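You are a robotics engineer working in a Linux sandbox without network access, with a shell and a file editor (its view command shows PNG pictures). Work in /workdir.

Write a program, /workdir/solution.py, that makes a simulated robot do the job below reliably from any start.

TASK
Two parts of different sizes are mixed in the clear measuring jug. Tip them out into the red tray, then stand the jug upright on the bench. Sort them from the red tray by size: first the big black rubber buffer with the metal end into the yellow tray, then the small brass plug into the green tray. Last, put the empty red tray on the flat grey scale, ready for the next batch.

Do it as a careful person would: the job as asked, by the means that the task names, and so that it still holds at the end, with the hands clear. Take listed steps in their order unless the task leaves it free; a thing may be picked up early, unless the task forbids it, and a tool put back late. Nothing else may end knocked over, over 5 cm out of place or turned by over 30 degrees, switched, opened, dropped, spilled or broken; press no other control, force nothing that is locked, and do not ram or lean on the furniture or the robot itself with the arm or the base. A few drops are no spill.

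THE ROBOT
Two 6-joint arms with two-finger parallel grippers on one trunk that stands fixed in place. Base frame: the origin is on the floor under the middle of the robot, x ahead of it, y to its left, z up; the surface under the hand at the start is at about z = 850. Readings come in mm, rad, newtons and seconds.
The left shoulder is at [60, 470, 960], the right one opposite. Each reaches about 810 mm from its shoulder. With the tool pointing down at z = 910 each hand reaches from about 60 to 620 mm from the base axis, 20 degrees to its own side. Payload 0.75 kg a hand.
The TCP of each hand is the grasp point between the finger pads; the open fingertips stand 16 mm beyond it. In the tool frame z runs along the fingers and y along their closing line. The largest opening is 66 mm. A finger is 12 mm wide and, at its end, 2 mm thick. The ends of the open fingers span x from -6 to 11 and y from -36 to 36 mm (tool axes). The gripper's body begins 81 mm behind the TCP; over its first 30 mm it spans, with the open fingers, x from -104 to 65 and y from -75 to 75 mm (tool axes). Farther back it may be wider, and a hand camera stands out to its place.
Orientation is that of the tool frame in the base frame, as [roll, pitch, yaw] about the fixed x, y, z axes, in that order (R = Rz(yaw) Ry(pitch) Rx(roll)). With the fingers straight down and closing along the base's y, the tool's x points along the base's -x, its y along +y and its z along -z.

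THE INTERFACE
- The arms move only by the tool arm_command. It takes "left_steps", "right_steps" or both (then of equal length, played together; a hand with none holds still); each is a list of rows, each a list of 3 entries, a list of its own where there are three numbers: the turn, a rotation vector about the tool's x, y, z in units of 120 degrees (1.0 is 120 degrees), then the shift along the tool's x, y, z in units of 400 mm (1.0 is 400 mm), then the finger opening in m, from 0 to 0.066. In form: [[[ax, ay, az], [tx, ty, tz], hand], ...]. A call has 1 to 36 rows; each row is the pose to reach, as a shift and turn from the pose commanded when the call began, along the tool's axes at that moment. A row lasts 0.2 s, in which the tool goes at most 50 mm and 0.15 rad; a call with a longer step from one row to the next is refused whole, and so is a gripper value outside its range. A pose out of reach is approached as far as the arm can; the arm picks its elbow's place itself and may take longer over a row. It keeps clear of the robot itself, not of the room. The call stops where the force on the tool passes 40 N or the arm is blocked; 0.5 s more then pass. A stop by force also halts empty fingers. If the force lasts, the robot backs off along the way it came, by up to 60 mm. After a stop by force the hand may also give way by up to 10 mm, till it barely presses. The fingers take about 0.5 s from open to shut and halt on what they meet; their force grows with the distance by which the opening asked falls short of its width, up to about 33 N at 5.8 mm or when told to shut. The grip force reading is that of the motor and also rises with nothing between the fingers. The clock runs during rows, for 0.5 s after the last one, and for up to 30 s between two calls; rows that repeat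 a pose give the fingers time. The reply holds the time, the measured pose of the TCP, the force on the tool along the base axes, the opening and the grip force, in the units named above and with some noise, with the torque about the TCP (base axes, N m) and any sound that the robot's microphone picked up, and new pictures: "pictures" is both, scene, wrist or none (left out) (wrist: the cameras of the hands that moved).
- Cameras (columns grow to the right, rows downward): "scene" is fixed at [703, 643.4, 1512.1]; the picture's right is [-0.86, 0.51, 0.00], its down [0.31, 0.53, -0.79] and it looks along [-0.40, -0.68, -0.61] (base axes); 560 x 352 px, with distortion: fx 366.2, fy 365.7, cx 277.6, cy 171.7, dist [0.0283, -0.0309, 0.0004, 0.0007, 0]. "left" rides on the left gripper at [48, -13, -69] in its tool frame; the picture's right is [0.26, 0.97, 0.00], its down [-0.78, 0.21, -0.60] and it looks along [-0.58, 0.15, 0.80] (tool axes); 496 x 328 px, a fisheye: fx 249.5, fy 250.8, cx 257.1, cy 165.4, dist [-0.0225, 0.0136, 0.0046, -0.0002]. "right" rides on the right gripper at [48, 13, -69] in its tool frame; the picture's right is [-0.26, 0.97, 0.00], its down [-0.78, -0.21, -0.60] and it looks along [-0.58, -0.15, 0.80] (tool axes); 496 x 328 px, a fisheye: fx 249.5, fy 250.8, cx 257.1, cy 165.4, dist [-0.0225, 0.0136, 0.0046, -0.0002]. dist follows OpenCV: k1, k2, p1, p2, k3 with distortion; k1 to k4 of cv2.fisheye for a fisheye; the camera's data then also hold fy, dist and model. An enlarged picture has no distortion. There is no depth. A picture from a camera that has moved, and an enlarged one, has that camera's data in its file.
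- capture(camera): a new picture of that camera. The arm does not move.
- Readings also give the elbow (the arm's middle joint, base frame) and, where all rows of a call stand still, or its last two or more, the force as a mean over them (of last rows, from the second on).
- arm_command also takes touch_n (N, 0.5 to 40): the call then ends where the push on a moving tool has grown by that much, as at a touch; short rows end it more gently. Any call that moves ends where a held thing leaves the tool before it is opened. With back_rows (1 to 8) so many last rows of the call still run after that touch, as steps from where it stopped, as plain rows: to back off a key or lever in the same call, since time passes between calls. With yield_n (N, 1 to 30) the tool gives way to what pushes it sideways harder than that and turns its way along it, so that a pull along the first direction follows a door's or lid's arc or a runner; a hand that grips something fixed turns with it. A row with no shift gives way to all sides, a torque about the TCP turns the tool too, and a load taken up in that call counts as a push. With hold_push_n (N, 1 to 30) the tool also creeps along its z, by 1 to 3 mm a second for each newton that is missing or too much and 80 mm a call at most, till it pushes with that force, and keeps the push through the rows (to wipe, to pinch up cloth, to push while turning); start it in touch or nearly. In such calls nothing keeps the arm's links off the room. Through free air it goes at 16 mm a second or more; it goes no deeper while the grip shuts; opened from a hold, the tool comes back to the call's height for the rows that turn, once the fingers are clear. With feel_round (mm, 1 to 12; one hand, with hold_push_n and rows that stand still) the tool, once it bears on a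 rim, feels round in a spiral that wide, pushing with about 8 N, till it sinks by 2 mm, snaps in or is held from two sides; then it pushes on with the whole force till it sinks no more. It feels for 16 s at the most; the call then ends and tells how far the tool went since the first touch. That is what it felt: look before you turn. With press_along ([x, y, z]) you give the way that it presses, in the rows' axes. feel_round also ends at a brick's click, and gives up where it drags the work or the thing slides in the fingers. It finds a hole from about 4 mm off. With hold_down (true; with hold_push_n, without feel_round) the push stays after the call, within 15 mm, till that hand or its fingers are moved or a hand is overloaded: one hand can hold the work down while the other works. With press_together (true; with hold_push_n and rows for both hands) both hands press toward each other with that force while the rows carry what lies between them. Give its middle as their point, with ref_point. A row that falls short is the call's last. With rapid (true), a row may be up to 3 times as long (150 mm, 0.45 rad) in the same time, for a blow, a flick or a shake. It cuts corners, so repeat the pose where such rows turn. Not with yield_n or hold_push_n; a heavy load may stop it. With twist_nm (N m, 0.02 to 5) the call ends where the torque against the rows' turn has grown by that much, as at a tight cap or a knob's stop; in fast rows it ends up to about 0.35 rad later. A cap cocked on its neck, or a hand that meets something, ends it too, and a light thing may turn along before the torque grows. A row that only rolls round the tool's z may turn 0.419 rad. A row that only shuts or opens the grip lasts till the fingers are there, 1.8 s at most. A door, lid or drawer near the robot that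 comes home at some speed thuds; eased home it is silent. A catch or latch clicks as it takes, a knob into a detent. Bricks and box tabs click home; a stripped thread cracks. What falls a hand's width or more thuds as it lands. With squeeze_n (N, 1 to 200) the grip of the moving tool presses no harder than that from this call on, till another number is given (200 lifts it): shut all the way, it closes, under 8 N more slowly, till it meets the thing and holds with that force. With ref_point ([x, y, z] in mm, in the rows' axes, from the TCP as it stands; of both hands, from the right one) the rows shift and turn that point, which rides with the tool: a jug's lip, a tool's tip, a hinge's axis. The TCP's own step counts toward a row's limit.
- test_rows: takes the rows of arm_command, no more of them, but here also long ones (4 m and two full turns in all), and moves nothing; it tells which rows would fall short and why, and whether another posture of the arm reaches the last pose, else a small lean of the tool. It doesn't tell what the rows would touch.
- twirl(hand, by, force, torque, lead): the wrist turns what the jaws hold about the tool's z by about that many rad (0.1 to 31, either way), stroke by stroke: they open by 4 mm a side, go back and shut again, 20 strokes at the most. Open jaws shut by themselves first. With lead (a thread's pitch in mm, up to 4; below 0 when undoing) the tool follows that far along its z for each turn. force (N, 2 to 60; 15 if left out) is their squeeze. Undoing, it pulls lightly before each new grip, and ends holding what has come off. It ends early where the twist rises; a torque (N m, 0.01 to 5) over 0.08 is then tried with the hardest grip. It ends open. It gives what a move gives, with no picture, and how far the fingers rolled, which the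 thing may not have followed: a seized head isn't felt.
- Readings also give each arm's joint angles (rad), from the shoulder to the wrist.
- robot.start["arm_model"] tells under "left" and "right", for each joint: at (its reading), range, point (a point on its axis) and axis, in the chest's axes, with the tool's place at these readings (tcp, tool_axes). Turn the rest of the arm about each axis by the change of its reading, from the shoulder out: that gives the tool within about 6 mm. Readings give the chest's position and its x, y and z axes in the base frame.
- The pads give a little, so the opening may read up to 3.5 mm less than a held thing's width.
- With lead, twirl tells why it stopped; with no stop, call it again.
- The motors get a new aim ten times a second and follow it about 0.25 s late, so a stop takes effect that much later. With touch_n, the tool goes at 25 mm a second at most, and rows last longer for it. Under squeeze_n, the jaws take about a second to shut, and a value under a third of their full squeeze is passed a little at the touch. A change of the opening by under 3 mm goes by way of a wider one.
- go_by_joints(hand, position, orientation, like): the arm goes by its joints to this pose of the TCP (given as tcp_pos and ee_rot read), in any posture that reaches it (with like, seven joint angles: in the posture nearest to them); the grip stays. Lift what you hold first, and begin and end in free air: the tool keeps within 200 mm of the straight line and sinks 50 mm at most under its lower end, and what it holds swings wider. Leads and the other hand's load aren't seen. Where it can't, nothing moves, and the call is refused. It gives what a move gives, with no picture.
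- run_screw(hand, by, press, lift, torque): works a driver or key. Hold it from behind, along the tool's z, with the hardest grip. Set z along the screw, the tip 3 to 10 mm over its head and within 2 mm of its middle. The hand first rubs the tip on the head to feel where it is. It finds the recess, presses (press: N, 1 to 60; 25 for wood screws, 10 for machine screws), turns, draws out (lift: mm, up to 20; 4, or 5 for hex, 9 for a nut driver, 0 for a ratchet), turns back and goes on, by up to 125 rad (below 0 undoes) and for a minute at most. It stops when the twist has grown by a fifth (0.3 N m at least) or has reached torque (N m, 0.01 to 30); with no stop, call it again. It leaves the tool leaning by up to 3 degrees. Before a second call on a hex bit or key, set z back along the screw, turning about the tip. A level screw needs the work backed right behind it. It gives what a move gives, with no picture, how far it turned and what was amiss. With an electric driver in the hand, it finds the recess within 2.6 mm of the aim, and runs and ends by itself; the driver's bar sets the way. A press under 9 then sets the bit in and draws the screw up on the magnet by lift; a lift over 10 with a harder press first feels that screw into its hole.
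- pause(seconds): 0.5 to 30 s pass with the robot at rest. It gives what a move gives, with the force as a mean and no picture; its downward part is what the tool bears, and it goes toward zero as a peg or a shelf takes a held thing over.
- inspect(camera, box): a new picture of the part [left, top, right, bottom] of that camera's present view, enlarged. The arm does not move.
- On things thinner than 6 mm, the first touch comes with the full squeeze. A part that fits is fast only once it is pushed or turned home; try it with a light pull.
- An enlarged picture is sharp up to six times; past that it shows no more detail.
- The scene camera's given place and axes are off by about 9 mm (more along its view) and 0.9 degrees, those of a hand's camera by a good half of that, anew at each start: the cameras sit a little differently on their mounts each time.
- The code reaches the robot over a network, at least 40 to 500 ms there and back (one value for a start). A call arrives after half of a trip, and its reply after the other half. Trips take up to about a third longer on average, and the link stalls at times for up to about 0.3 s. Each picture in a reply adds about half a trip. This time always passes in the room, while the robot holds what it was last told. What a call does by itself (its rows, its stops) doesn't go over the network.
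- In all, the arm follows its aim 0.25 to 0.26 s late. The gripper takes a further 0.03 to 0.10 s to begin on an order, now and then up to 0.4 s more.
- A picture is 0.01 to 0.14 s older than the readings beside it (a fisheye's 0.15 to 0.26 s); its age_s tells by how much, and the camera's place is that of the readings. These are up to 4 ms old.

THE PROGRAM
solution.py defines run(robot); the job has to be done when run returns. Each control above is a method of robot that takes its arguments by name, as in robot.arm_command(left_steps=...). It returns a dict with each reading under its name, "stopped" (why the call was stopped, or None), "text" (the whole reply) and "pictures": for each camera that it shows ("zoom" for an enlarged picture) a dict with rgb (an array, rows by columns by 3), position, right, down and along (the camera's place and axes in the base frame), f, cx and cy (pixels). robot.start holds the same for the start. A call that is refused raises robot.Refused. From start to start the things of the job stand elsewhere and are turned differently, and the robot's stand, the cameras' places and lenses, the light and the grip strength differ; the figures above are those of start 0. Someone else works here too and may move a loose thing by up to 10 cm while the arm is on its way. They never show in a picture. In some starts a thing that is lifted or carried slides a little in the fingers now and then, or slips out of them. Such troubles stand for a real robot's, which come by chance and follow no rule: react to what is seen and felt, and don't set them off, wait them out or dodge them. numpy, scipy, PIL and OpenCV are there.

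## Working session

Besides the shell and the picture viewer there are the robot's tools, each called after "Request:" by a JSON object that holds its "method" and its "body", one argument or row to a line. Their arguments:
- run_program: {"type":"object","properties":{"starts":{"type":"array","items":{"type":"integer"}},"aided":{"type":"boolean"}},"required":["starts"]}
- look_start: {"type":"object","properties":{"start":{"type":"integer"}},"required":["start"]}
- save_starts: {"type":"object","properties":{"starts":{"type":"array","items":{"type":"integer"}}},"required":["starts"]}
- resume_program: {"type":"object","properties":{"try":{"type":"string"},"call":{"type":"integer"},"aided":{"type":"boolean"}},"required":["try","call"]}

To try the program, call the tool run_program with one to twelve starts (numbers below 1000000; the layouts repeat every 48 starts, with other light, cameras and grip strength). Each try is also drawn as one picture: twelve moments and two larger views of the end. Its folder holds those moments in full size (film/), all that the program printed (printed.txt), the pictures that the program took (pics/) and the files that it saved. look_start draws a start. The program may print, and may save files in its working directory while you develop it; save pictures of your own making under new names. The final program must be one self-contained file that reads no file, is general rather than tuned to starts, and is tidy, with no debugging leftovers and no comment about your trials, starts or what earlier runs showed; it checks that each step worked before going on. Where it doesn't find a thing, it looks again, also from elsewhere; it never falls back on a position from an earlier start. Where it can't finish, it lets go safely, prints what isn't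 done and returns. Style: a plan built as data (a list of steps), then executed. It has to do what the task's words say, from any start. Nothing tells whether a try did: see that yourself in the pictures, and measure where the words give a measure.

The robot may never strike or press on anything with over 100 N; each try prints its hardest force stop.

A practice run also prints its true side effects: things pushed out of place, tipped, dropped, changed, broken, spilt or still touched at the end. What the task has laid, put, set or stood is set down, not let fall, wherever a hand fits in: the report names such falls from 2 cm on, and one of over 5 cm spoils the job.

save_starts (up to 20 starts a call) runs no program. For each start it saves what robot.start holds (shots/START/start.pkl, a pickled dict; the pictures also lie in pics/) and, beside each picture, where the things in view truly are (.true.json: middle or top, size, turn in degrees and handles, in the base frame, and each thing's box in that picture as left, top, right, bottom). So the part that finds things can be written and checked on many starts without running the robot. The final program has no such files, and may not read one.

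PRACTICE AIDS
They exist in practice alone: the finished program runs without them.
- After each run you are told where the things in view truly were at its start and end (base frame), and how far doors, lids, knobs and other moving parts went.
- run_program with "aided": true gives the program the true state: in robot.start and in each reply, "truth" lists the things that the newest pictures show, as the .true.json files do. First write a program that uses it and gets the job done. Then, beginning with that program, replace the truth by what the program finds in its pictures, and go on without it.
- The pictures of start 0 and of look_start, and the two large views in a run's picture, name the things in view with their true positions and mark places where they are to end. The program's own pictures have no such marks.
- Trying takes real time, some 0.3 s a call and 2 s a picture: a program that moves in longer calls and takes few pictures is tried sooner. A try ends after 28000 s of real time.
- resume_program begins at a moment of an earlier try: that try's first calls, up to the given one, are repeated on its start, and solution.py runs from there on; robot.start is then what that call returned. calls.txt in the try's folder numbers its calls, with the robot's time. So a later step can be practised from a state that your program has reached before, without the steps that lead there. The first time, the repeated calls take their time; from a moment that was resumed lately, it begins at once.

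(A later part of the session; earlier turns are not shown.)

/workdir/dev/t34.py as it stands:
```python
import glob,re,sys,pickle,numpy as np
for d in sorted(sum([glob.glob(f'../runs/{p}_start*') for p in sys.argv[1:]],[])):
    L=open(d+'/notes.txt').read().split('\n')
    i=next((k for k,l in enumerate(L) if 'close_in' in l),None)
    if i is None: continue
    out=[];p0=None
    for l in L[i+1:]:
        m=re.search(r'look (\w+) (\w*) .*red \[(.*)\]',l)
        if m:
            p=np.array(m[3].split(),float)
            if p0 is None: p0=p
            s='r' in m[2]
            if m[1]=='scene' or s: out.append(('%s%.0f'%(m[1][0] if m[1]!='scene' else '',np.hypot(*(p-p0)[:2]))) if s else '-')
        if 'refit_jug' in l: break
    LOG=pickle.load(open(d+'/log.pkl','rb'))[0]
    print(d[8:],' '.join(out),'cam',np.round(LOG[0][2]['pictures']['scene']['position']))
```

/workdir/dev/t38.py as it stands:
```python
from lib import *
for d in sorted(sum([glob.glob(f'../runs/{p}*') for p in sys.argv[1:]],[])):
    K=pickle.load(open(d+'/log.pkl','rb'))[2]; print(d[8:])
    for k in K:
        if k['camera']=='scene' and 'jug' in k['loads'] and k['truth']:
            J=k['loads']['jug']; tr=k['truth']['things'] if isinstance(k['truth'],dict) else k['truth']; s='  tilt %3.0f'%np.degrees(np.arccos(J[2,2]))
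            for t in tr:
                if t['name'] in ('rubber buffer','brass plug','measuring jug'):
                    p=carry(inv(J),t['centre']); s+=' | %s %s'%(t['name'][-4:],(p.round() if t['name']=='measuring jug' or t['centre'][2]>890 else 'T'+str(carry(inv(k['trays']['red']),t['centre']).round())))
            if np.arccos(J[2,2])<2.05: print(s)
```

Request:
{"method": "run_program", "body": {
  "starts": [16,18,20,23,24,25],
  "aided": true
}}

```text
start 16: the program ran to its end; ended at 374 s after 142 calls; force stops 0; side effects: none; picture: runs/014_start16/film.png
truly, at the start (base frame, mm): measuring jug middle [256.0, 235.0, 922.0], turned -90.0 degrees; parts tray middle [276.0, 0.0, 867.0], turned -90.0 degrees; packing top top [600.0, 95.0, 850.0], turned -90.0 degrees; rubber buffer middle [256.0, 230.0, 879.0], turned -90.0 degrees; parts tray middle [443.0, 197.0, 867.0], turned 0.0 degrees; brass plug middle [256.0, 270.0, 869.0], turned -90.0 degrees; parts tray middle [448.0, 39.0, 867.0], turned 12.0 degrees; flat scale pan top [314.0, -200.0, 868.0], turned -90.0 degrees; emergency stop button middle [490.0, -475.0, 920.0], slid to 0.0 (shut 0.0, open 8.0); reset button middle [490.0, -543.0, 901.0], slid to -0.0 (shut 0.0, open 4.0); stop button middle [490.0, -611.0, 901.0], slid to -0.0 (shut 0.0, open 4.0); main switch middle [560.0, -475.0, 908.0], turned to 90.0 degrees (shut 0.0, open 90.0); roller direction switch middle [560.0, -543.0, 907.0], turned to 90.0 degrees (shut 0.0, open 90.0); flat scale tare button middle [210.0, -255.0, 869.0], slid to -0.0 (shut 0.0, open 2.0); start button middle [490.0, -679.0, 901.0], slid to -0.0 (shut 0.0, open 4.0); mode switch middle [560.0, -611.0, 907.0], turned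 to 0.0 degrees (shut 0.0, open 90.0)
truly, at the end (base frame, mm): measuring jug middle [276.0, 385.0, 922.0], turned -91.0 degrees; parts tray middle [316.0, -202.0, 885.0], turned -91.0 degrees; packing top top [600.0, 95.0, 850.0], turned -90.0 degrees; rubber buffer middle [443.0, 203.0, 874.0], turned 85.0 degrees; parts tray middle [443.0, 197.0, 867.0], turned 0.0 degrees; brass plug middle [450.0, 39.0, 869.0], turned -136.0 degrees; parts tray middle [448.0, 39.0, 867.0], turned 11.0 degrees; flat scale pan top [314.0, -200.0, 868.0], turned -90.0 degrees; emergency stop button middle [490.0, -475.0, 920.0], slid to 0.0 (shut 0.0, open 8.0); reset button middle [490.0, -543.0, 901.0], slid to -0.0 (shut 0.0, open 4.0); spray bottle middle [510.0, 630.0, 985.0], turned -70.0 degrees; stop button middle [490.0, -611.0, 901.0], slid to -0.0 (shut 0.0, open 4.0); flat scale tare button middle [210.0, -255.0, 869.0], slid to -0.0 (shut 0.0, open 2.0); main switch middle [560.0, -475.0, 908.0], turned to 90.0 degrees (shut 0.0, open 90.0); microfibre cloth middle [515.0, 494.0, 862.0]; roller direction switch middle [560.0, -543.0, 907.0], turned to 90.0 degrees (shut 0.0, open 90.0)
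truly, parts that move: emergency stop button slides from 0 (shut) to 8 (open) mm: 0 at the start, 0 to 0 on the way, 0 at the end; reset button slides from 0 (shut) to 4 (open) mm: -0 at the start, -0 to -0 on the way, -0 at the end; stop button slides from 0 (shut) to 4 (open) mm: -0 at the start, -0 to -0 on the way, -0 at the end; main switch turns from 0 (shut) to 90 (open) degrees: 90 at the start, 90 to 90 on the way, 90 at the end; roller direction switch turns from 0 (shut) to 90 (open) degrees: 90 at the start, 90 to 90 on the way, 90 at the end; flat scale tare button slides from 0 (shut) to 2 (open) mm: -0 at the start, -0 to -0 on the way, -0 at the end; start button slides from 0 (shut) to 4 (open) mm: -0 at the start, -0 to -0 on the way, -0 at the end; mode switch turns from 0 (shut) to 90 (open) degrees: 0 at the start, 0 to 0 on the way, 0 at the end
Done.

start 18: the program ran to its end; ended at 396 s after 142 calls; force stops 0; side effects: none; picture: runs/014_start18/film.png
truly, at the start (base frame, mm): measuring jug middle [384.0, 235.0, 922.0], turned -90.0 degrees; parts tray middle [301.0, 0.0, 867.0], turned 166.0 degrees; packing top top [600.0, 95.0, 850.0], turned -90.0 degrees; rubber buffer middle [384.0, 230.0, 879.0], turned -90.0 degrees; parts tray middle [554.0, 198.0, 867.0], turned 70.0 degrees; brass plug middle [384.0, 270.0, 869.0], turned -90.0 degrees; parts tray middle [540.0, 4.0, 867.0], turned 14.0 degrees; flat scale pan top [442.0, -200.0, 869.0], turned -90.0 degrees; flat scale tare button middle [338.0, -255.0, 869.0], slid to -0.0 (shut 0.0, open 2.0); flat scale middle [424.0, -200.0, 860.0], turned -90.0 degrees
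truly, at the end (base frame, mm): measuring jug middle [399.0, 389.0, 922.0], turned -94.0 degrees; parts tray middle [444.0, -200.0, 887.0], turned 89.0 degrees; packing top top [600.0, 95.0, 850.0], turned -90.0 degrees; rubber buffer middle [559.0, 167.0, 873.0], turned 69.0 degrees; parts tray middle [554.0, 198.0, 867.0], turned 71.0 degrees; brass plug middle [545.0, -5.0, 867.0], turned 114.0 degrees; parts tray middle [540.0, 4.0, 867.0], turned 14.0 degrees; flat scale pan top [442.0, -200.0, 869.0], turned -90.0 degrees; emergency stop button middle [490.0, -475.0, 920.0], slid to 0.0 (shut 0.0, open 8.0); sponge middle [354.0, 600.0, 866.0]; reset button middle [490.0, -543.0, 901.0], slid to -0.0 (shut 0.0, open 4.0); stop button middle [490.0, -611.0, 901.0], slid to -0.0 (shut 0.0, open 4.0); flat scale tare button middle [338.0, -255.0, 869.0], slid to -0.0 (shut 0.0, open 2.0); main switch middle [560.0, -475.0, 908.0], turned to 90.0 degrees (shut 0.0, open 90.0); roller direction switch middle [560.0, -543.0, 907.0], turned to 90.0 degrees (shut 0.0, open 90.0); start button middle [490.0, -679.0, 901.0], slid to -0.0 (shut 0.0, open 4.0)
truly, parts that move: flat scale tare button slides from 0 (shut) to 2 (open) mm: -0 at the start, -0 to -0 on the way, -0 at the end; emergency stop button slides from 0 (shut) to 8 (open) mm: 0 at the start, 0 to 0 on the way, 0 at the end; reset button slides from 0 (shut) to 4 (open) mm: -0 at the start, -0 to -0 on the way, -0 at the end; stop button slides from 0 (shut) to 4 (open) mm: -0 at the start, -0 to -0 on the way, -0 at the end; main switch turns from 0 (shut) to 90 (open) degrees: 90 at the start, 90 to 90 on the way, 90 at the end; roller direction switch turns from 0 (shut) to 90 (open) degrees: 90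 at the start, 90 to 90 on the way, 90 at the end; start button slides from 0 (shut) to 4 (open) mm: -0 at the start, -0 to -0 on the way, -0 at the end; mode switch turns from 0 (shut) to 90 (open) degrees: 0 at the start, 0 to 0 on the way, 0 at the end
Done.

start 20: the program ran to its end; ended at 386 s after 140 calls; force stops 0; side effects: none; picture: runs/014_start20/film.png
truly, at the start (base frame, mm): measuring jug middle [288.0, 235.0, 922.0], turned -90.0 degrees; parts tray middle [342.0, 7.0, 867.0], turned 98.0 degrees; packing top top [600.0, 95.0, 850.0], turned -90.0 degrees; rubber buffer middle [288.0, 230.0, 879.0], turned -90.0 degrees; parts tray middle [498.0, 190.0, 867.0], turned -90.0 degrees; brass plug middle [288.0, 270.0, 869.0], turned -90.0 degrees; parts tray middle [542.0, -22.0, 867.0], turned -74.0 degrees; flat scale pan top [346.0, -200.0, 868.0], turned -90.0 degrees; flat scale middle [328.0, -200.0, 859.0], turned -90.0 degrees; flat scale tare button middle [242.0, -255.0, 869.0], slid to -0.0 (shut 0.0, open 2.0); microfibre cloth middle [516.0, 494.0, 862.0]; sponge middle [258.0, 600.0, 866.0]; spray bottle trigger middle [498.0, 664.0, 1075.0], turned to -0.0 degrees (shut 0.0, open 20.0); spray bottle middle [510.0, 630.0, 985.0], turned -70.0 degrees
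truly, at the end (base frame, mm): measuring jug middle [305.0, 385.0, 922.0], turned -91.0 degrees; parts tray middle [346.0, -199.0, 885.0], turned 90.0 degrees; packing top top [600.0, 95.0, 850.0], turned -90.0 degrees; rubber buffer middle [495.0, 188.0, 874.0], turned 117.0 degrees; parts tray middle [498.0, 190.0, 867.0], turned -90.0 degrees; brass plug middle [547.0, -22.0, 867.0], turned 103.0 degrees; parts tray middle [541.0, -20.0, 867.0], turned -74.0 degrees; flat scale pan top [346.0, -200.0, 868.0], turned -90.0 degrees; spray bottle trigger middle [498.0, 664.0, 1075.0], turned to -0.0 degrees (shut 0.0, open 20.0); emergency stop button middle [490.0, -475.0, 920.0], slid to 0.0 (shut 0.0, open 8.0); sponge middle [258.0, 600.0, 866.0]; reset button middle [490.0, -543.0, 901.0], slid to -0.0 (shut 0.0, open 4.0); spray bottle middle [510.0, 630.0, 985.0], turned -70.0 degrees; stop button middle [490.0, -611.0, 901.0], slid to -0.0 (shut 0.0, open 4.0); flat scale tare button middle [242.0, -255.0, 869.0], slid to -0.0 (shut 0.0, open 2.0); main switch middle [560.0, -475.0, 908.0], turned to 90.0 degrees (shut 0.0, open 90.0)
truly, parts that move: flat scale tare button slides from 0 (shut) to 2 (open) mm: -0 at the start, -0 to -0 on the way, -0 at the end; spray bottle trigger turns from 0 (shut) to 20 (open) degrees: -0 at the start, -0 to -0 on the way, -0 at the end; emergency stop button slides from 0 (shut) to 8 (open) mm: 0 at the start, 0 to 0 on the way, 0 at the end; reset button slides from 0 (shut) to 4 (open) mm: -0 at the start, -0 to -0 on the way, -0 at the end; stop button slides from 0 (shut) to 4 (open) mm: -0 at the start, -0 to -0 on the way, -0 at the end; main switch turns from 0 (shut) to 90 (open) degrees: 90 at the start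, 90 to 90 on the way, 90 at the end; roller direction switch turns from 0 (shut) to 90 (open) degrees: 90 at the start, 90 to 90 on the way, 90 at the end; start button slides from 0 (shut) to 4 (open) mm: -0 at the start, -0 to -0 on the way, -0 at the end
Done.

start 23: the program ran to its end; ended at 435 s after 160 calls; force stops 0; side effects: none; picture: runs/014_start23/film.png
truly, at the start (base frame, mm): measuring jug middle [408.0, 185.0, 922.0], turned -90.0 degrees; parts tray middle [383.0, -38.0, 867.0], turned -88.0 degrees; packing top top [650.0, 45.0, 850.0], turned -90.0 degrees; rubber buffer middle [408.0, 180.0, 879.0], turned -90.0 degrees; parts tray middle [607.0, 151.0, 867.0], turned 168.0 degrees; brass plug middle [408.0, 220.0, 869.0], turned -90.0 degrees; parts tray middle [628.0, -48.0, 867.0], turned 99.0 degrees; flat scale pan top [466.0, -250.0, 868.0], turned -90.0 degrees; flat scale tare button middle [362.0, -305.0, 869.0], slid to -0.0 (shut 0.0, open 2.0); flat scale middle [448.0, -250.0, 859.0], turned -90.0 degrees
truly, at the end (base frame, mm): measuring jug middle [426.0, 334.0, 922.0], turned -91.0 degrees; parts tray middle [466.0, -249.0, 885.0], turned -90.0 degrees; packing top top [650.0, 45.0, 850.0], turned -90.0 degrees; rubber buffer middle [612.0, 156.0, 873.0], turned -56.0 degrees; parts tray middle [607.0, 151.0, 867.0], turned 168.0 degrees; brass plug middle [633.0, -47.0, 867.0], turned -83.0 degrees; parts tray middle [628.0, -48.0, 867.0], turned 99.0 degrees; flat scale pan top [466.0, -250.0, 868.0], turned -90.0 degrees; flat scale tare button middle [362.0, -305.0, 869.0], slid to -0.0 (shut 0.0, open 2.0); emergency stop button middle [540.0, -525.0, 920.0], slid to 0.0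 (shut 0.0, open 8.0); reset button middle [540.0, -593.0, 901.0], slid to -0.0 (shut 0.0, open 4.0); flat scale middle [448.0, -250.0, 859.0], turned -90.0 degrees; stop button middle [540.0, -661.0, 901.0], slid to -0.0 (shut 0.0, open 4.0); main switch middle [610.0, -525.0, 908.0], turned to 90.0 degrees (shut 0.0, open 90.0); roller direction switch middle [610.0, -593.0, 907.0], turned to 90.0 degrees (shut 0.0, open 90.0); start button middle [540.0, -729.0, 901.0], slid to -0.0 (shut 0.0, open 4.0)
truly, parts that move: flat scale tare button slides from 0 (shut) to 2 (open) mm: -0 at the start, -0 to -0 on the way, -0 at the end; emergency stop button slides from 0 (shut) to 8 (open) mm: 0 at the start, 0 to 0 on the way, 0 at the end; reset button slides from 0 (shut) to 4 (open) mm: -0 at the start, -0 to -0 on the way, -0 at the end; stop button slides from 0 (shut) to 4 (open) mm: -0 at the start, -0 to -0 on the way, -0 at the end; main switch turns from 0 (shut) to 90 (open) degrees: 90 at the start, 90 to 90 on the way, 90 at the end; roller direction switch turns from 0 (shut) to 90 (open) degrees: 90 at the start, 90 to 90 on the way, 90 at the end; start button slides from 0 (shut) to 4 (open) mm: -0 at the start, -0 to -0 on the way, -0 at the end; print button slides from 0 (shut) to 4 (open) mm: -0 at the start, -0 to -0 on the way, -0 at the end
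Could not put the buffer into the yellow tray: it slipped from the left hand.
Done.

start 24: the program ran to its end; ended at 457 s after 161 calls; force stops 0; side effects: none; picture: runs/014_start24/film.png
truly, at the start (base frame, mm): measuring jug middle [300.0, 235.0, 922.0], turned -90.0 degrees; parts tray middle [297.0, -23.0, 867.0], turned 3.0 degrees; packing top top [600.0, 95.0, 850.0], turned -90.0 degrees; rubber buffer middle [300.0, 230.0, 879.0], turned -90.0 degrees; parts tray middle [484.0, 194.0, 867.0], turned 103.0 degrees; brass plug middle [300.0, 270.0, 869.0], turned -90.0 degrees; parts tray middle [489.0, -9.0, 867.0], turned 5.0 degrees; flat scale pan top [358.0, -200.0, 868.0], turned -90.0 degrees; emergency stop button middle [490.0, -475.0, 920.0], slid to 0.0 (shut 0.0, open 8.0); reset button middle [490.0, -543.0, 901.0], slid to -0.0 (shut 0.0, open 4.0); stop button middle [490.0, -611.0, 901.0], slid to -0.0 (shut 0.0, open 4.0); main switch middle [560.0, -475.0, 908.0], turned to 90.0 degrees (shut 0.0, open 90.0); flat scale tare button middle [254.0, -255.0, 869.0], slid to -0.0 (shut 0.0, open 2.0); roller direction switch middle [560.0, -543.0, 907.0], turned to 90.0 degrees (shut 0.0, open 90.0); start button middle [490.0, -679.0, 901.0], slid to -0.0 (shut 0.0, open 4.0); mode switch middle [560.0, -611.0, 907.0], turned to 0.0 degrees (shut 0.0, open 90.0)
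truly, at the end (base frame, mm): measuring jug middle [312.0, 389.0, 922.0], turned -94.0 degrees; parts tray middle [359.0, -200.0, 885.0], turned -91.0 degrees; packing top top [600.0, 95.0, 850.0], turned -90.0 degrees; rubber buffer middle [492.0, 193.0, 879.0], turned -9.0 degrees; parts tray middle [483.0, 196.0, 867.0], turned 103.0 degrees; brass plug middle [477.0, -1.0, 869.0], turned 29.0 degrees; parts tray middle [489.0, -9.0, 867.0], turned 5.0 degrees; flat scale pan top [358.0, -200.0, 868.0], turned -90.0 degrees; emergency stop button middle [490.0, -475.0, 920.0], slid to 0.0 (shut 0.0, open 8.0); sponge middle [270.0, 600.0, 866.0]; reset button middle [490.0, -543.0, 901.0], slid to -0.0 (shut 0.0, open 4.0); flat scale tare button middle [254.0, -255.0, 869.0], slid to -0.0 (shut 0.0, open 2.0); stop button middle [490.0, -611.0, 901.0], slid to -0.0 (shut 0.0, open 4.0); main switch middle [560.0, -475.0, 908.0], turned to 90.0 degrees (shut 0.0, open 90.0); roller direction switch middle [560.0, -543.0, 907.0], turned to 90.0 degrees (shut 0.0, open 90.0); start button middle [490.0, -679.0, 901.0], slid to -0.0 (shut 0.0, open 4.0)
truly, parts that move: emergency stop button slides from 0 (shut) to 8 (open) mm: 0 at the start, 0 to 0 on the way, 0 at the end; reset button slides from 0 (shut) to 4 (open) mm: -0 at the start, -0 to -0 on the way, -0 at the end; stop button slides from 0 (shut) to 4 (open) mm: -0 at the start, -0 to -0 on the way, -0 at the end; main switch turns from 0 (shut) to 90 (open) degrees: 90 at the start, 90 to 90 on the way, 90 at the end; flat scale tare button slides from 0 (shut) to 2 (open) mm: -0 at the start, -0 to -0 on the way, -0 at the end; roller direction switch turns from 0 (shut) to 90 (open) degrees: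 90 at the start, 90 to 90 on the way, 90 at the end; start button slides from 0 (shut) to 4 (open) mm: -0 at the start, -0 to -0 on the way, -0 at the end; mode switch turns from 0 (shut) to 90 (open) degrees: 0 at the start, 0 to 0 on the way, 0 at the end
Done.

start 25: the program ran to its end; ended at 425 s after 134 calls; force stops 0; side effects: jug tipped; picture: runs/014_start25/film.png
truly, at the start (base frame, mm): measuring jug middle [366.0, 285.0, 922.0], turned -90.0 degrees; parts tray middle [296.0, 44.0, 867.0], turned 167.0 degrees; packing top top [600.0, 145.0, 850.0], turned -90.0 degrees; rubber buffer middle [366.0, 280.0, 879.0], turned -90.0 degrees; parts tray middle [546.0, 241.0, 867.0], turned -162.0 degrees; brass plug middle [366.0, 320.0, 869.0], turned -90.0 degrees; parts tray middle [604.0, 21.0, 867.0], turned 95.0 degrees; flat scale pan top [424.0, -150.0, 868.0], turned -90.0 degrees; emergency stop button middle [490.0, -425.0, 920.0], slid to 0.0 (shut 0.0, open 8.0); reset button middle [490.0, -493.0, 901.0], slid to -0.0 (shut 0.0, open 4.0); stop button middle [490.0, -561.0, 901.0], slid to -0.0 (shut 0.0, open 4.0); start button middle [490.0, -629.0, 901.0], slid to -0.0 (shut 0.0, open 4.0); roller direction switch middle [560.0, -493.0, 907.0], turned to 90.0 degrees (shut 0.0, open 90.0); main switch middle [560.0, -425.0, 908.0], turned to 90.0 degrees (shut 0.0, open 90.0); mode switch middle [560.0, -561.0, 907.0], turned to 0.0 degrees (shut 0.0, open 90.0); speed dial middle [490.0, -697.0, 906.0], turned to 45.0 degrees (shut 0.0, open 90.0)
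truly, at the end (base frame, mm): measuring jug middle [421.0, 435.0, 903.0], turned -128.0 degrees; parts tray middle [304.0, 379.0, 867.0], turned 125.0 degrees; packing top top [600.0, 145.0, 850.0], turned -90.0 degrees; rubber buffer middle [282.0, 377.0, 874.0], turned -73.0 degrees; parts tray middle [546.0, 241.0, 867.0], turned -162.0 degrees; brass plug middle [333.0, 383.0, 869.0], turned 69.0 degrees; parts tray middle [604.0, 21.0, 867.0], turned 95.0 degrees; flat scale pan top [424.0, -150.0, 868.0], turned -90.0 degrees; emergency stop button middle [490.0, -425.0, 920.0], slid to 0.0 (shut 0.0, open 8.0); reset button middle [490.0, -493.0, 901.0], slid to -0.0 (shut 0.0, open 4.0); stop button middle [490.0, -561.0, 901.0], slid to -0.0 (shut 0.0, open 4.0); spray bottle trigger middle [497.0, 714.0, 1075.0], turned to -0.0 degrees (shut 0.0, open 20.0); sponge middle [336.0, 650.0, 866.0]; start button middle [490.0, -629.0, 901.0], slid to -0.0 (shut 0.0, open 4.0); roller direction switch middle [560.0, -493.0, 907.0], turned to 90.0 degrees (shut 0.0, open 90.0); main switch middle [560.0, -425.0, 908.0], turned to 90.0 degrees (shut 0.0, open 90.0)
truly, parts that move: emergency stop button slides from 0 (shut) to 8 (open) mm: 0 at the start, 0 to 0 on the way, 0 at the end; reset button slides from 0 (shut) to 4 (open) mm: -0 at the start, -0 to -0 on the way, -0 at the end; stop button slides from 0 (shut) to 4 (open) mm: -0 at the start, -0 to -0 on the way, -0 at the end; start button slides from 0 (shut) to 4 (open) mm: -0 at the start, -0 to -0 on the way, -0 at the end; roller direction switch turns from 0 (shut) to 90 (open) degrees: 90 at the start, 90 to 90 on the way, 90 at the end; main switch turns from 0 (shut) to 90 (open) degrees: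 90 at the start, 90 to 90 on the way, 90 at the end; mode switch turns from 0 (shut) to 90 (open) degrees: 0 at the start, 0 to 0 on the way, 0 at the end; speed dial turns from 0 (shut) to 90 (open) degrees: 45 at the start, 45 to 45 on the way, 45 at the end
Could not tip the parts into the red tray and stand the jug upright: the jug is not to be seen standing.
Could not tip the parts into the red tray and stand the jug upright: the jug is not to be seen standing.
Could not tip the parts into the red tray and stand the jug upright: the jug is not to be seen standing.
Could not tip the parts into the red tray and stand the jug upright: the jug is not to be seen standing.
Could not tip the parts into the red tray and stand the jug upright: the jug is not to be seen standing.
Not done: tip the parts into the red tray and stand the jug upright; have the buffer in the red tray; have the plug in the red tray; put the buffer into the yellow tray; put the plug into the green tray; put the red tray on the scale; take the hands clear.
```

```bash
cd /workdir; ls; ls runs | tail -20; cat runs/014_start25/notes.txt | head -100; wc -l src/*.py
```

```text
dev
pics
runs
shots
solution.py
src
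start0
012_start12
012_start13
012_start6
012_start7
012_start8
012_start9
013_start14
013_start16
013_start17
013_start18
013_start20
013_start21
013_start22
013_start7
014_start16
014_start18
014_start20
014_start23
014_start24
014_start25
[0] == get_bearings
[3] look scene gry  red [286.4  25.3 -12.4]
[4] look left ry  red [297.1  45.3 -13.2]
[5] look right   red [297.1  45.3 -13.2]
[5] == empty_jug red
[7] look left gry  red [299.   47.7 -13. ]
[7] spot_jug (0.63 [369.2 306.7   1.5])
[9] look left g  red [298.6  43.5 -12.7]
[10] fit_jug 0.68 [365.4 304.5   1.6]
[11] look scene gry  red [298.7  43.8 -12.8]
[11] bare_spots 40 150.00
[15] look left g  red [296.6  47.1 -13. ]
[15] refit_jug 0.48 [366.9 302.9   1.6]
[20] follow left touch err [-0.8 -1.  -0.6]
[21] close_in left err [0.1 2.5 0.4] gap 8.10
[24] look scene gry  red [295.7  46.3 -12.6]
[26] look scene gry  red [295.7  45.9 -12.6]
[28] look scene gry  red [294.8  44.5 -12.1]
[30] look scene gry  red [295.3  44.5 -12.2]
[32] look scene gry  red [295.2  42.5 -12.3]
[34] look scene gry  red [294.5  39.7 -12.1]
[36] look scene gry  red [291.3  29.6 -12.5]
[38] look scene gry  red [291.   29.  -12.7]
[43] follow left touch err [ 1.8 -1.   3.2]
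[46] put_down left <[380.4 357.  935.8] tilt120 yaw-0>
[48] look left gy  red [289.7  25.6 -12.4]
[48] refit_jug 0.09 [380.4 455.2   1.6]
[51] look left gy  red [288.7  24.  -12.4]
[51] spot_jug (0.38 [330.2 350.3  -1.5])
[53] look left gy  red [287.7  23.8 -12.4]
[53] spot_jug (0.32 [292.9 431.4   2.3])
[55] look left y  red [287.7  23.9 -12.4]
[55] spot_jug (0.35 [307.7 328.   -2.8])
[57] look left gy  red [287.4  24.2 -12.3]
[57] spot_jug (0.32 [640.8 153.1   0.5])
[60] look right   red [287.4  24.2 -12.3]
[60] spot_jug (0.45 [ 449.6 -136.     1.8])
[62] look right   red [287.4  24.2 -12.3]
[63] fit_jug 0.15 [ 443.3 -124.6   -2.8]
[65] look right   red [287.4  24.2 -12.3]
[65] spot_jug (0.45 [ 403.4 -197.4   -0.1])
[67] look right   red [287.4  24.2 -12.3]
[68] fit_jug 0.21 [ 399.8 -201.5   -0.6]
[68] FAILED the jug is not to be seen standing
[68] == g False
[68] let_go
[68] == empty_jug red
[70] look right   red [287.4  24.2 -12.3]
[70] spot_jug (0.42 [ 454.8 -148.    -2.9])
[72] look right y  red [288.4  24.8 -12.2]
[73] fit_jug 0.26 [ 445.7 -142.7    1.2]
[75] look right   red [288.4  24.8 -12.2]
[75] spot_jug (0.39 [ 382.2 -189.5   -0.2])
[78] look left gy  red [287.3  25.4 -12.2]
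[78] spot_jug (0.28 [513.6 207.5   0.9])
[80] look left g  red [287.3  25.5 -12.2]
[80] spot_jug (0.36 [314.7 331.6  -2. ])
[82] look left y  red [288.4  24.9 -12.1]
[82] spot_jug (0.34 [260.8 416.    1.3])
[82] FAILED the jug is not to be seen standing
[82] == g False
[82] let_go
[82] == empty_jug red
[85] look right gy  red [284.6  23.7 -12.5]
[85] spot_jug (0.24 [ 480.2 -111.7   -2.8])
[87] look right y  red [284.9  23.8 -12.5]
[87] spot_jug (0.38 [ 453.  -165.5    0.8])
[90] look left gy  red [284.5  24.1 -12.5]
[90] spot_jug (0.28 [623.7  10.    0.3])
[93] look right   red [284.5  24.1 -12.5]
[93] spot_jug (0.32 [ 139.9 -419.9   -0. ])
[96] look left g  red [284.5  24.2 -12.5]
[96] spot_jug (0.36 [295.  325.    2.2])
[98] look left y  red [284.6  23.8 -12.5]
[98] spot_jug (0.35 [348.  556.2  -0.9])
[98] FAILED the jug is not to be seen standing
[98] == g False
[98] let_go
[98] == empty_jug red
[101] look right gy  red [282.9  23.2 -12.7]
[101] spot_jug (0.26 [584.4 -25.6  -0.6])
[103] look right y  red [283.   23.3 -12.6]
[103] spot_jug (0.36 [ 452.9 -162.8   -1.8])
[106] look left gy  red [282.8  23.6 -12.6]
[106] spot_jug (0.27 [615.    6.6   0.6])
[109] look right   red [282.8  23.6 -12.6]
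[109] spot_jug (0.34 [ 139.5 -423.1   -0.1])
[112] look left g  red [282.8  23.6 -12.6]
[112] spot_jug (0.39 [315.2 340.   -1.9])
[114] look left y  red [282.9  23.4 -12.6]
[114] spot_jug (0.36 [347.9 556.5  -0.9])
[114] FAILED the jug is not to be seen standing
[114] == g False
[114] let_go
[114] == empty_jug red
[117] look right gy  red [281.9  23.1 -12.7]
[117] spot_jug (0.26 [ 482.4 -112.8   -2.8])
[119] look right y  red [282.1  23.2 -12.7]
[119] spot_jug (0.35 [ 450.9 -163.5   -1.8])
[122] look left gy  red [281.9  23.3 -12.7]
  232 src/a_geom.py
  215 src/b_view.py
  249 src/c_survey.py
  126 src/d_parts.py
  132 src/e_shapes.py
  275 src/g_arm.py
   72 src/h_pour.py
  130 src/i_grips.py
  412 src/j_job.py
 1843 total
```

```bash
cd /workdir/dev; python dg.py 014; python t38.py 014_start25; python t34.py 014
```

```text
start16 jug .67 .40 .55 | gap 7.8 29.2 22.8 2.0 | buff .74@103 .84@89 .82@91 .87@90 .86@90 .19@90 | plug .91@10 .83@2 .91@7 .83@1 .86@5 .82@2 | grasp l6.7/39/30 l5.6/39/30 l7.8/38/24 l6.6/38/24 | scale .87 .78 .61 | cpu 122
start18 jug .72 .54 .65 | gap 6.4 38.5 29.2 2.3 | buff .81@91 .86@93 .77@90 .88@91 .89@89 | plug .73@95 .72@92 .81@90 .79@90 .83@95 .84@101 | grasp l7.4/46/40 l6.3/46/40 l8.7/44/30 l7.2/44/30 | scale .92 .73 .75 | cpu 122
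start20 jug .75 .51 .59 | gap 7.1 37.7 26.8 1.9 | buff .88@90 .87@91 .85@91 .82@91 .81@90 | plug .82@94 .78@99 .83@99 .74@98 .78@96 .78@98 | grasp l8.3/54/40 l7.4/54/40 l5.2/35/31 l4.9/37/31 | scale .86 .81 .58 | cpu 118
start23 jug .71 .52 .62 | gap 6.4 29.4 49.4 22.8 2.3 | buff .82@90 .86@94 .87@90 .86@90 .88@91 .84@90 .78@90 .54@90 | plug .85@105 .71@95 .75@97 .82@101 .71@101 .86@101 .83@89 | grasp l7.1/44/30 l6.0/44/30 l8.1/64/50 l7.0/64/50 r6.7/30/24 r5.3/33/24 | scale .90 .72 .67 | cpu 150
      [75] STOP stopped in row 12 (left hand): the held thing left the tool; the comma
      [75] FAIL it slipped from the left hand
start24 jug .64 .46 .57 | gap 7.8 38.4 30.1 1.9 | buff .90@3 .92@1 .90@1 .91@0 .48@28 .37@6 .15@161 .31@112 .24@27 .79@4 .26@6 | plug .72@17 .72@179 .72@175 .75@177 .92@178 .88@179 | grasp l8.8/54/40 l7.7/54/40 r8.2/45/31 r7.0/45/31 | scale .86 .71 .63 | cpu 186
      [59] moved {'red'}
start25 jug .68 .48 .09 .15 .21 .26 .33 | gap 8.1 | cpu 149
      [68] FAIL the jug is not to be seen standing
      [82] FAIL the jug is not to be seen standing
      [98] FAIL the jug is not to be seen standing
      [114] FAIL the jug is not to be seen standing
      [133] FAIL the jug is not to be seen standing
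014_start25
  tilt  64 |  jug [-14.  10.  48.] | ffer [15. 38.  7.] | plug [33. 11. -7.]
  tilt  87 |  jug [-10.   5.  54.] | ffer [20. 30. 14.] | plug [37.  3.  1.]
  tilt  95 |  jug [-9.  4. 55.] | ffer [22. 29. 14.] | plug [38.  0.  2.]
  tilt 101 |  jug [-9.  3. 58.] | ffer [24. 27. 18.] | plug [40. -1.  5.]
  tilt 108 |  jug [-8.  4. 59.] | ffer T[-26.  32.  26.] | plug T[14. 20. 19.]
  tilt 113 |  jug [-10.   3.  58.] | ffer T[-26.  32.  26.] | plug T[15. 20. 19.]
  tilt 117 |  jug [-9.  3. 59.] | ffer T[-27.  31.  25.] | plug T[14. 20. 19.]
014_start16 - - - - - - - - cam [-275.  229. 1578.]
014_start18 0 1 2 1 2 2 2 3 cam [ 626.  436. 1676.]
014_start20 0 0 1 1 1 33 33 33 l33 cam [1045.  391. 1875.]
014_start23 0 0 1 2 2 9 9 9 cam [ 481.  506. 1622.]
014_start24 0 1 1 1 2 3 3 3 l1 cam [ 762.  297. 1668.]
014_start25 0 0 2 2 4 7 17 18 cam [ 826.  497. 1589.]
```

```bash
cd /workdir; ls runs/014_start25 runs/014_start25/* | head -80; sed -n 1,60p runs/014_start25/calls.txt | cut -c1-220
```

```text
runs/014_start25/calls.txt
runs/014_start25/film.png
runs/014_start25/log.pkl
runs/014_start25/notes.txt
runs/014_start25/printed.txt
runs/014_start25/solution.py

runs/014_start25:
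calls.txt
film
film.png
log.pkl
notes.txt
pics
printed.txt
solution.py

runs/014_start25/film:
00_0s.png
01_20s.png
02_43s.png
03_57s.png
04_75s.png
05_98s.png
06_125s.png
07_174s.png
08_226s.png
09_289s.png
10_343s.png
11_425s.png

runs/014_start25/pics:
000_left.json
000_left.png
000_right.json
000_right.png
000_scene.json
000_scene.png
001_left.json
001_left.png
002_right.json
002_right.png
003_scene.json
003_scene.png
004_left.json
004_left.png
005_right.json
005_right.png
008_left.json
008_left.png
011_left.json
011_left.png
012_zoom.json
012_zoom.png
013_scene.json
013_scene.png
018_left.json
018_left.png
030_scene.json
030_scene.png
033_scene.json
033_scene.png
035_scene.json
035_scene.png
037_scene.json
037_scene.png
039_scene.json
039_scene.png
041_scene.json
041_scene.png
043_scene.json
043_scene.png
045_scene.json
045_scene.png
058_left.json
058_left.png
062_left.json
062_left.png
064_left.json
064_left.png
1 0.1 s capture
2 1.7 s capture
3 3.3 s capture
4 4.4 s capture
5 5.9 s capture
6 10.7 s arm_command
7 10.8 s capture
8 17.5 s arm_command
9 17.6 s capture
10 19.1 s inspect
11 19.9 s capture
12 30.3 s arm_command
13 33.1 s arm_command
14 35.1 s arm_command
15 35.2 s capture
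16 37.4 s arm_command
17 39.1 s arm_command
18 40.3 s arm_command
19 41.5 s arm_command
20 42.9 s arm_command
21 44.9 s arm_command
22 46.8 s arm_command
23 51.8 s arm_command
24 51.9 s capture
25 57.1 s arm_command
26 57.2 s capture
27 61.7 s arm_command
28 61.8 s capture
29 65.8 s arm_command
30 65.9 s capture
31 70.4 s arm_command
32 70.5 s capture
33 74.9 s arm_command
34 75.0 s capture
35 79.5 s arm_command
36 79.6 s capture
37 83.7 s arm_command
38 83.8 s capture
39 91.1 s arm_command
40 96.1 s arm_command
41 98.1 s arm_command
42 99.5 s arm_command
43 101.1 s arm_command
44 103.0 s arm_command
45 105.2 s arm_command
46 106.4 s arm_command
47 107.3 s arm_command
48 107.5 s capture
49 110.3 s arm_command
50 114.1 s arm_command
51 114.1 s capture
52 119.3 s arm_command
53 119.3 s capture
54 125.5 s arm_command
55 125.5 s capture
56 131.2 s arm_command
57 131.2 s capture
58 141.8 s arm_command
59 148.0 s arm_command
60 148.1 s capture
```

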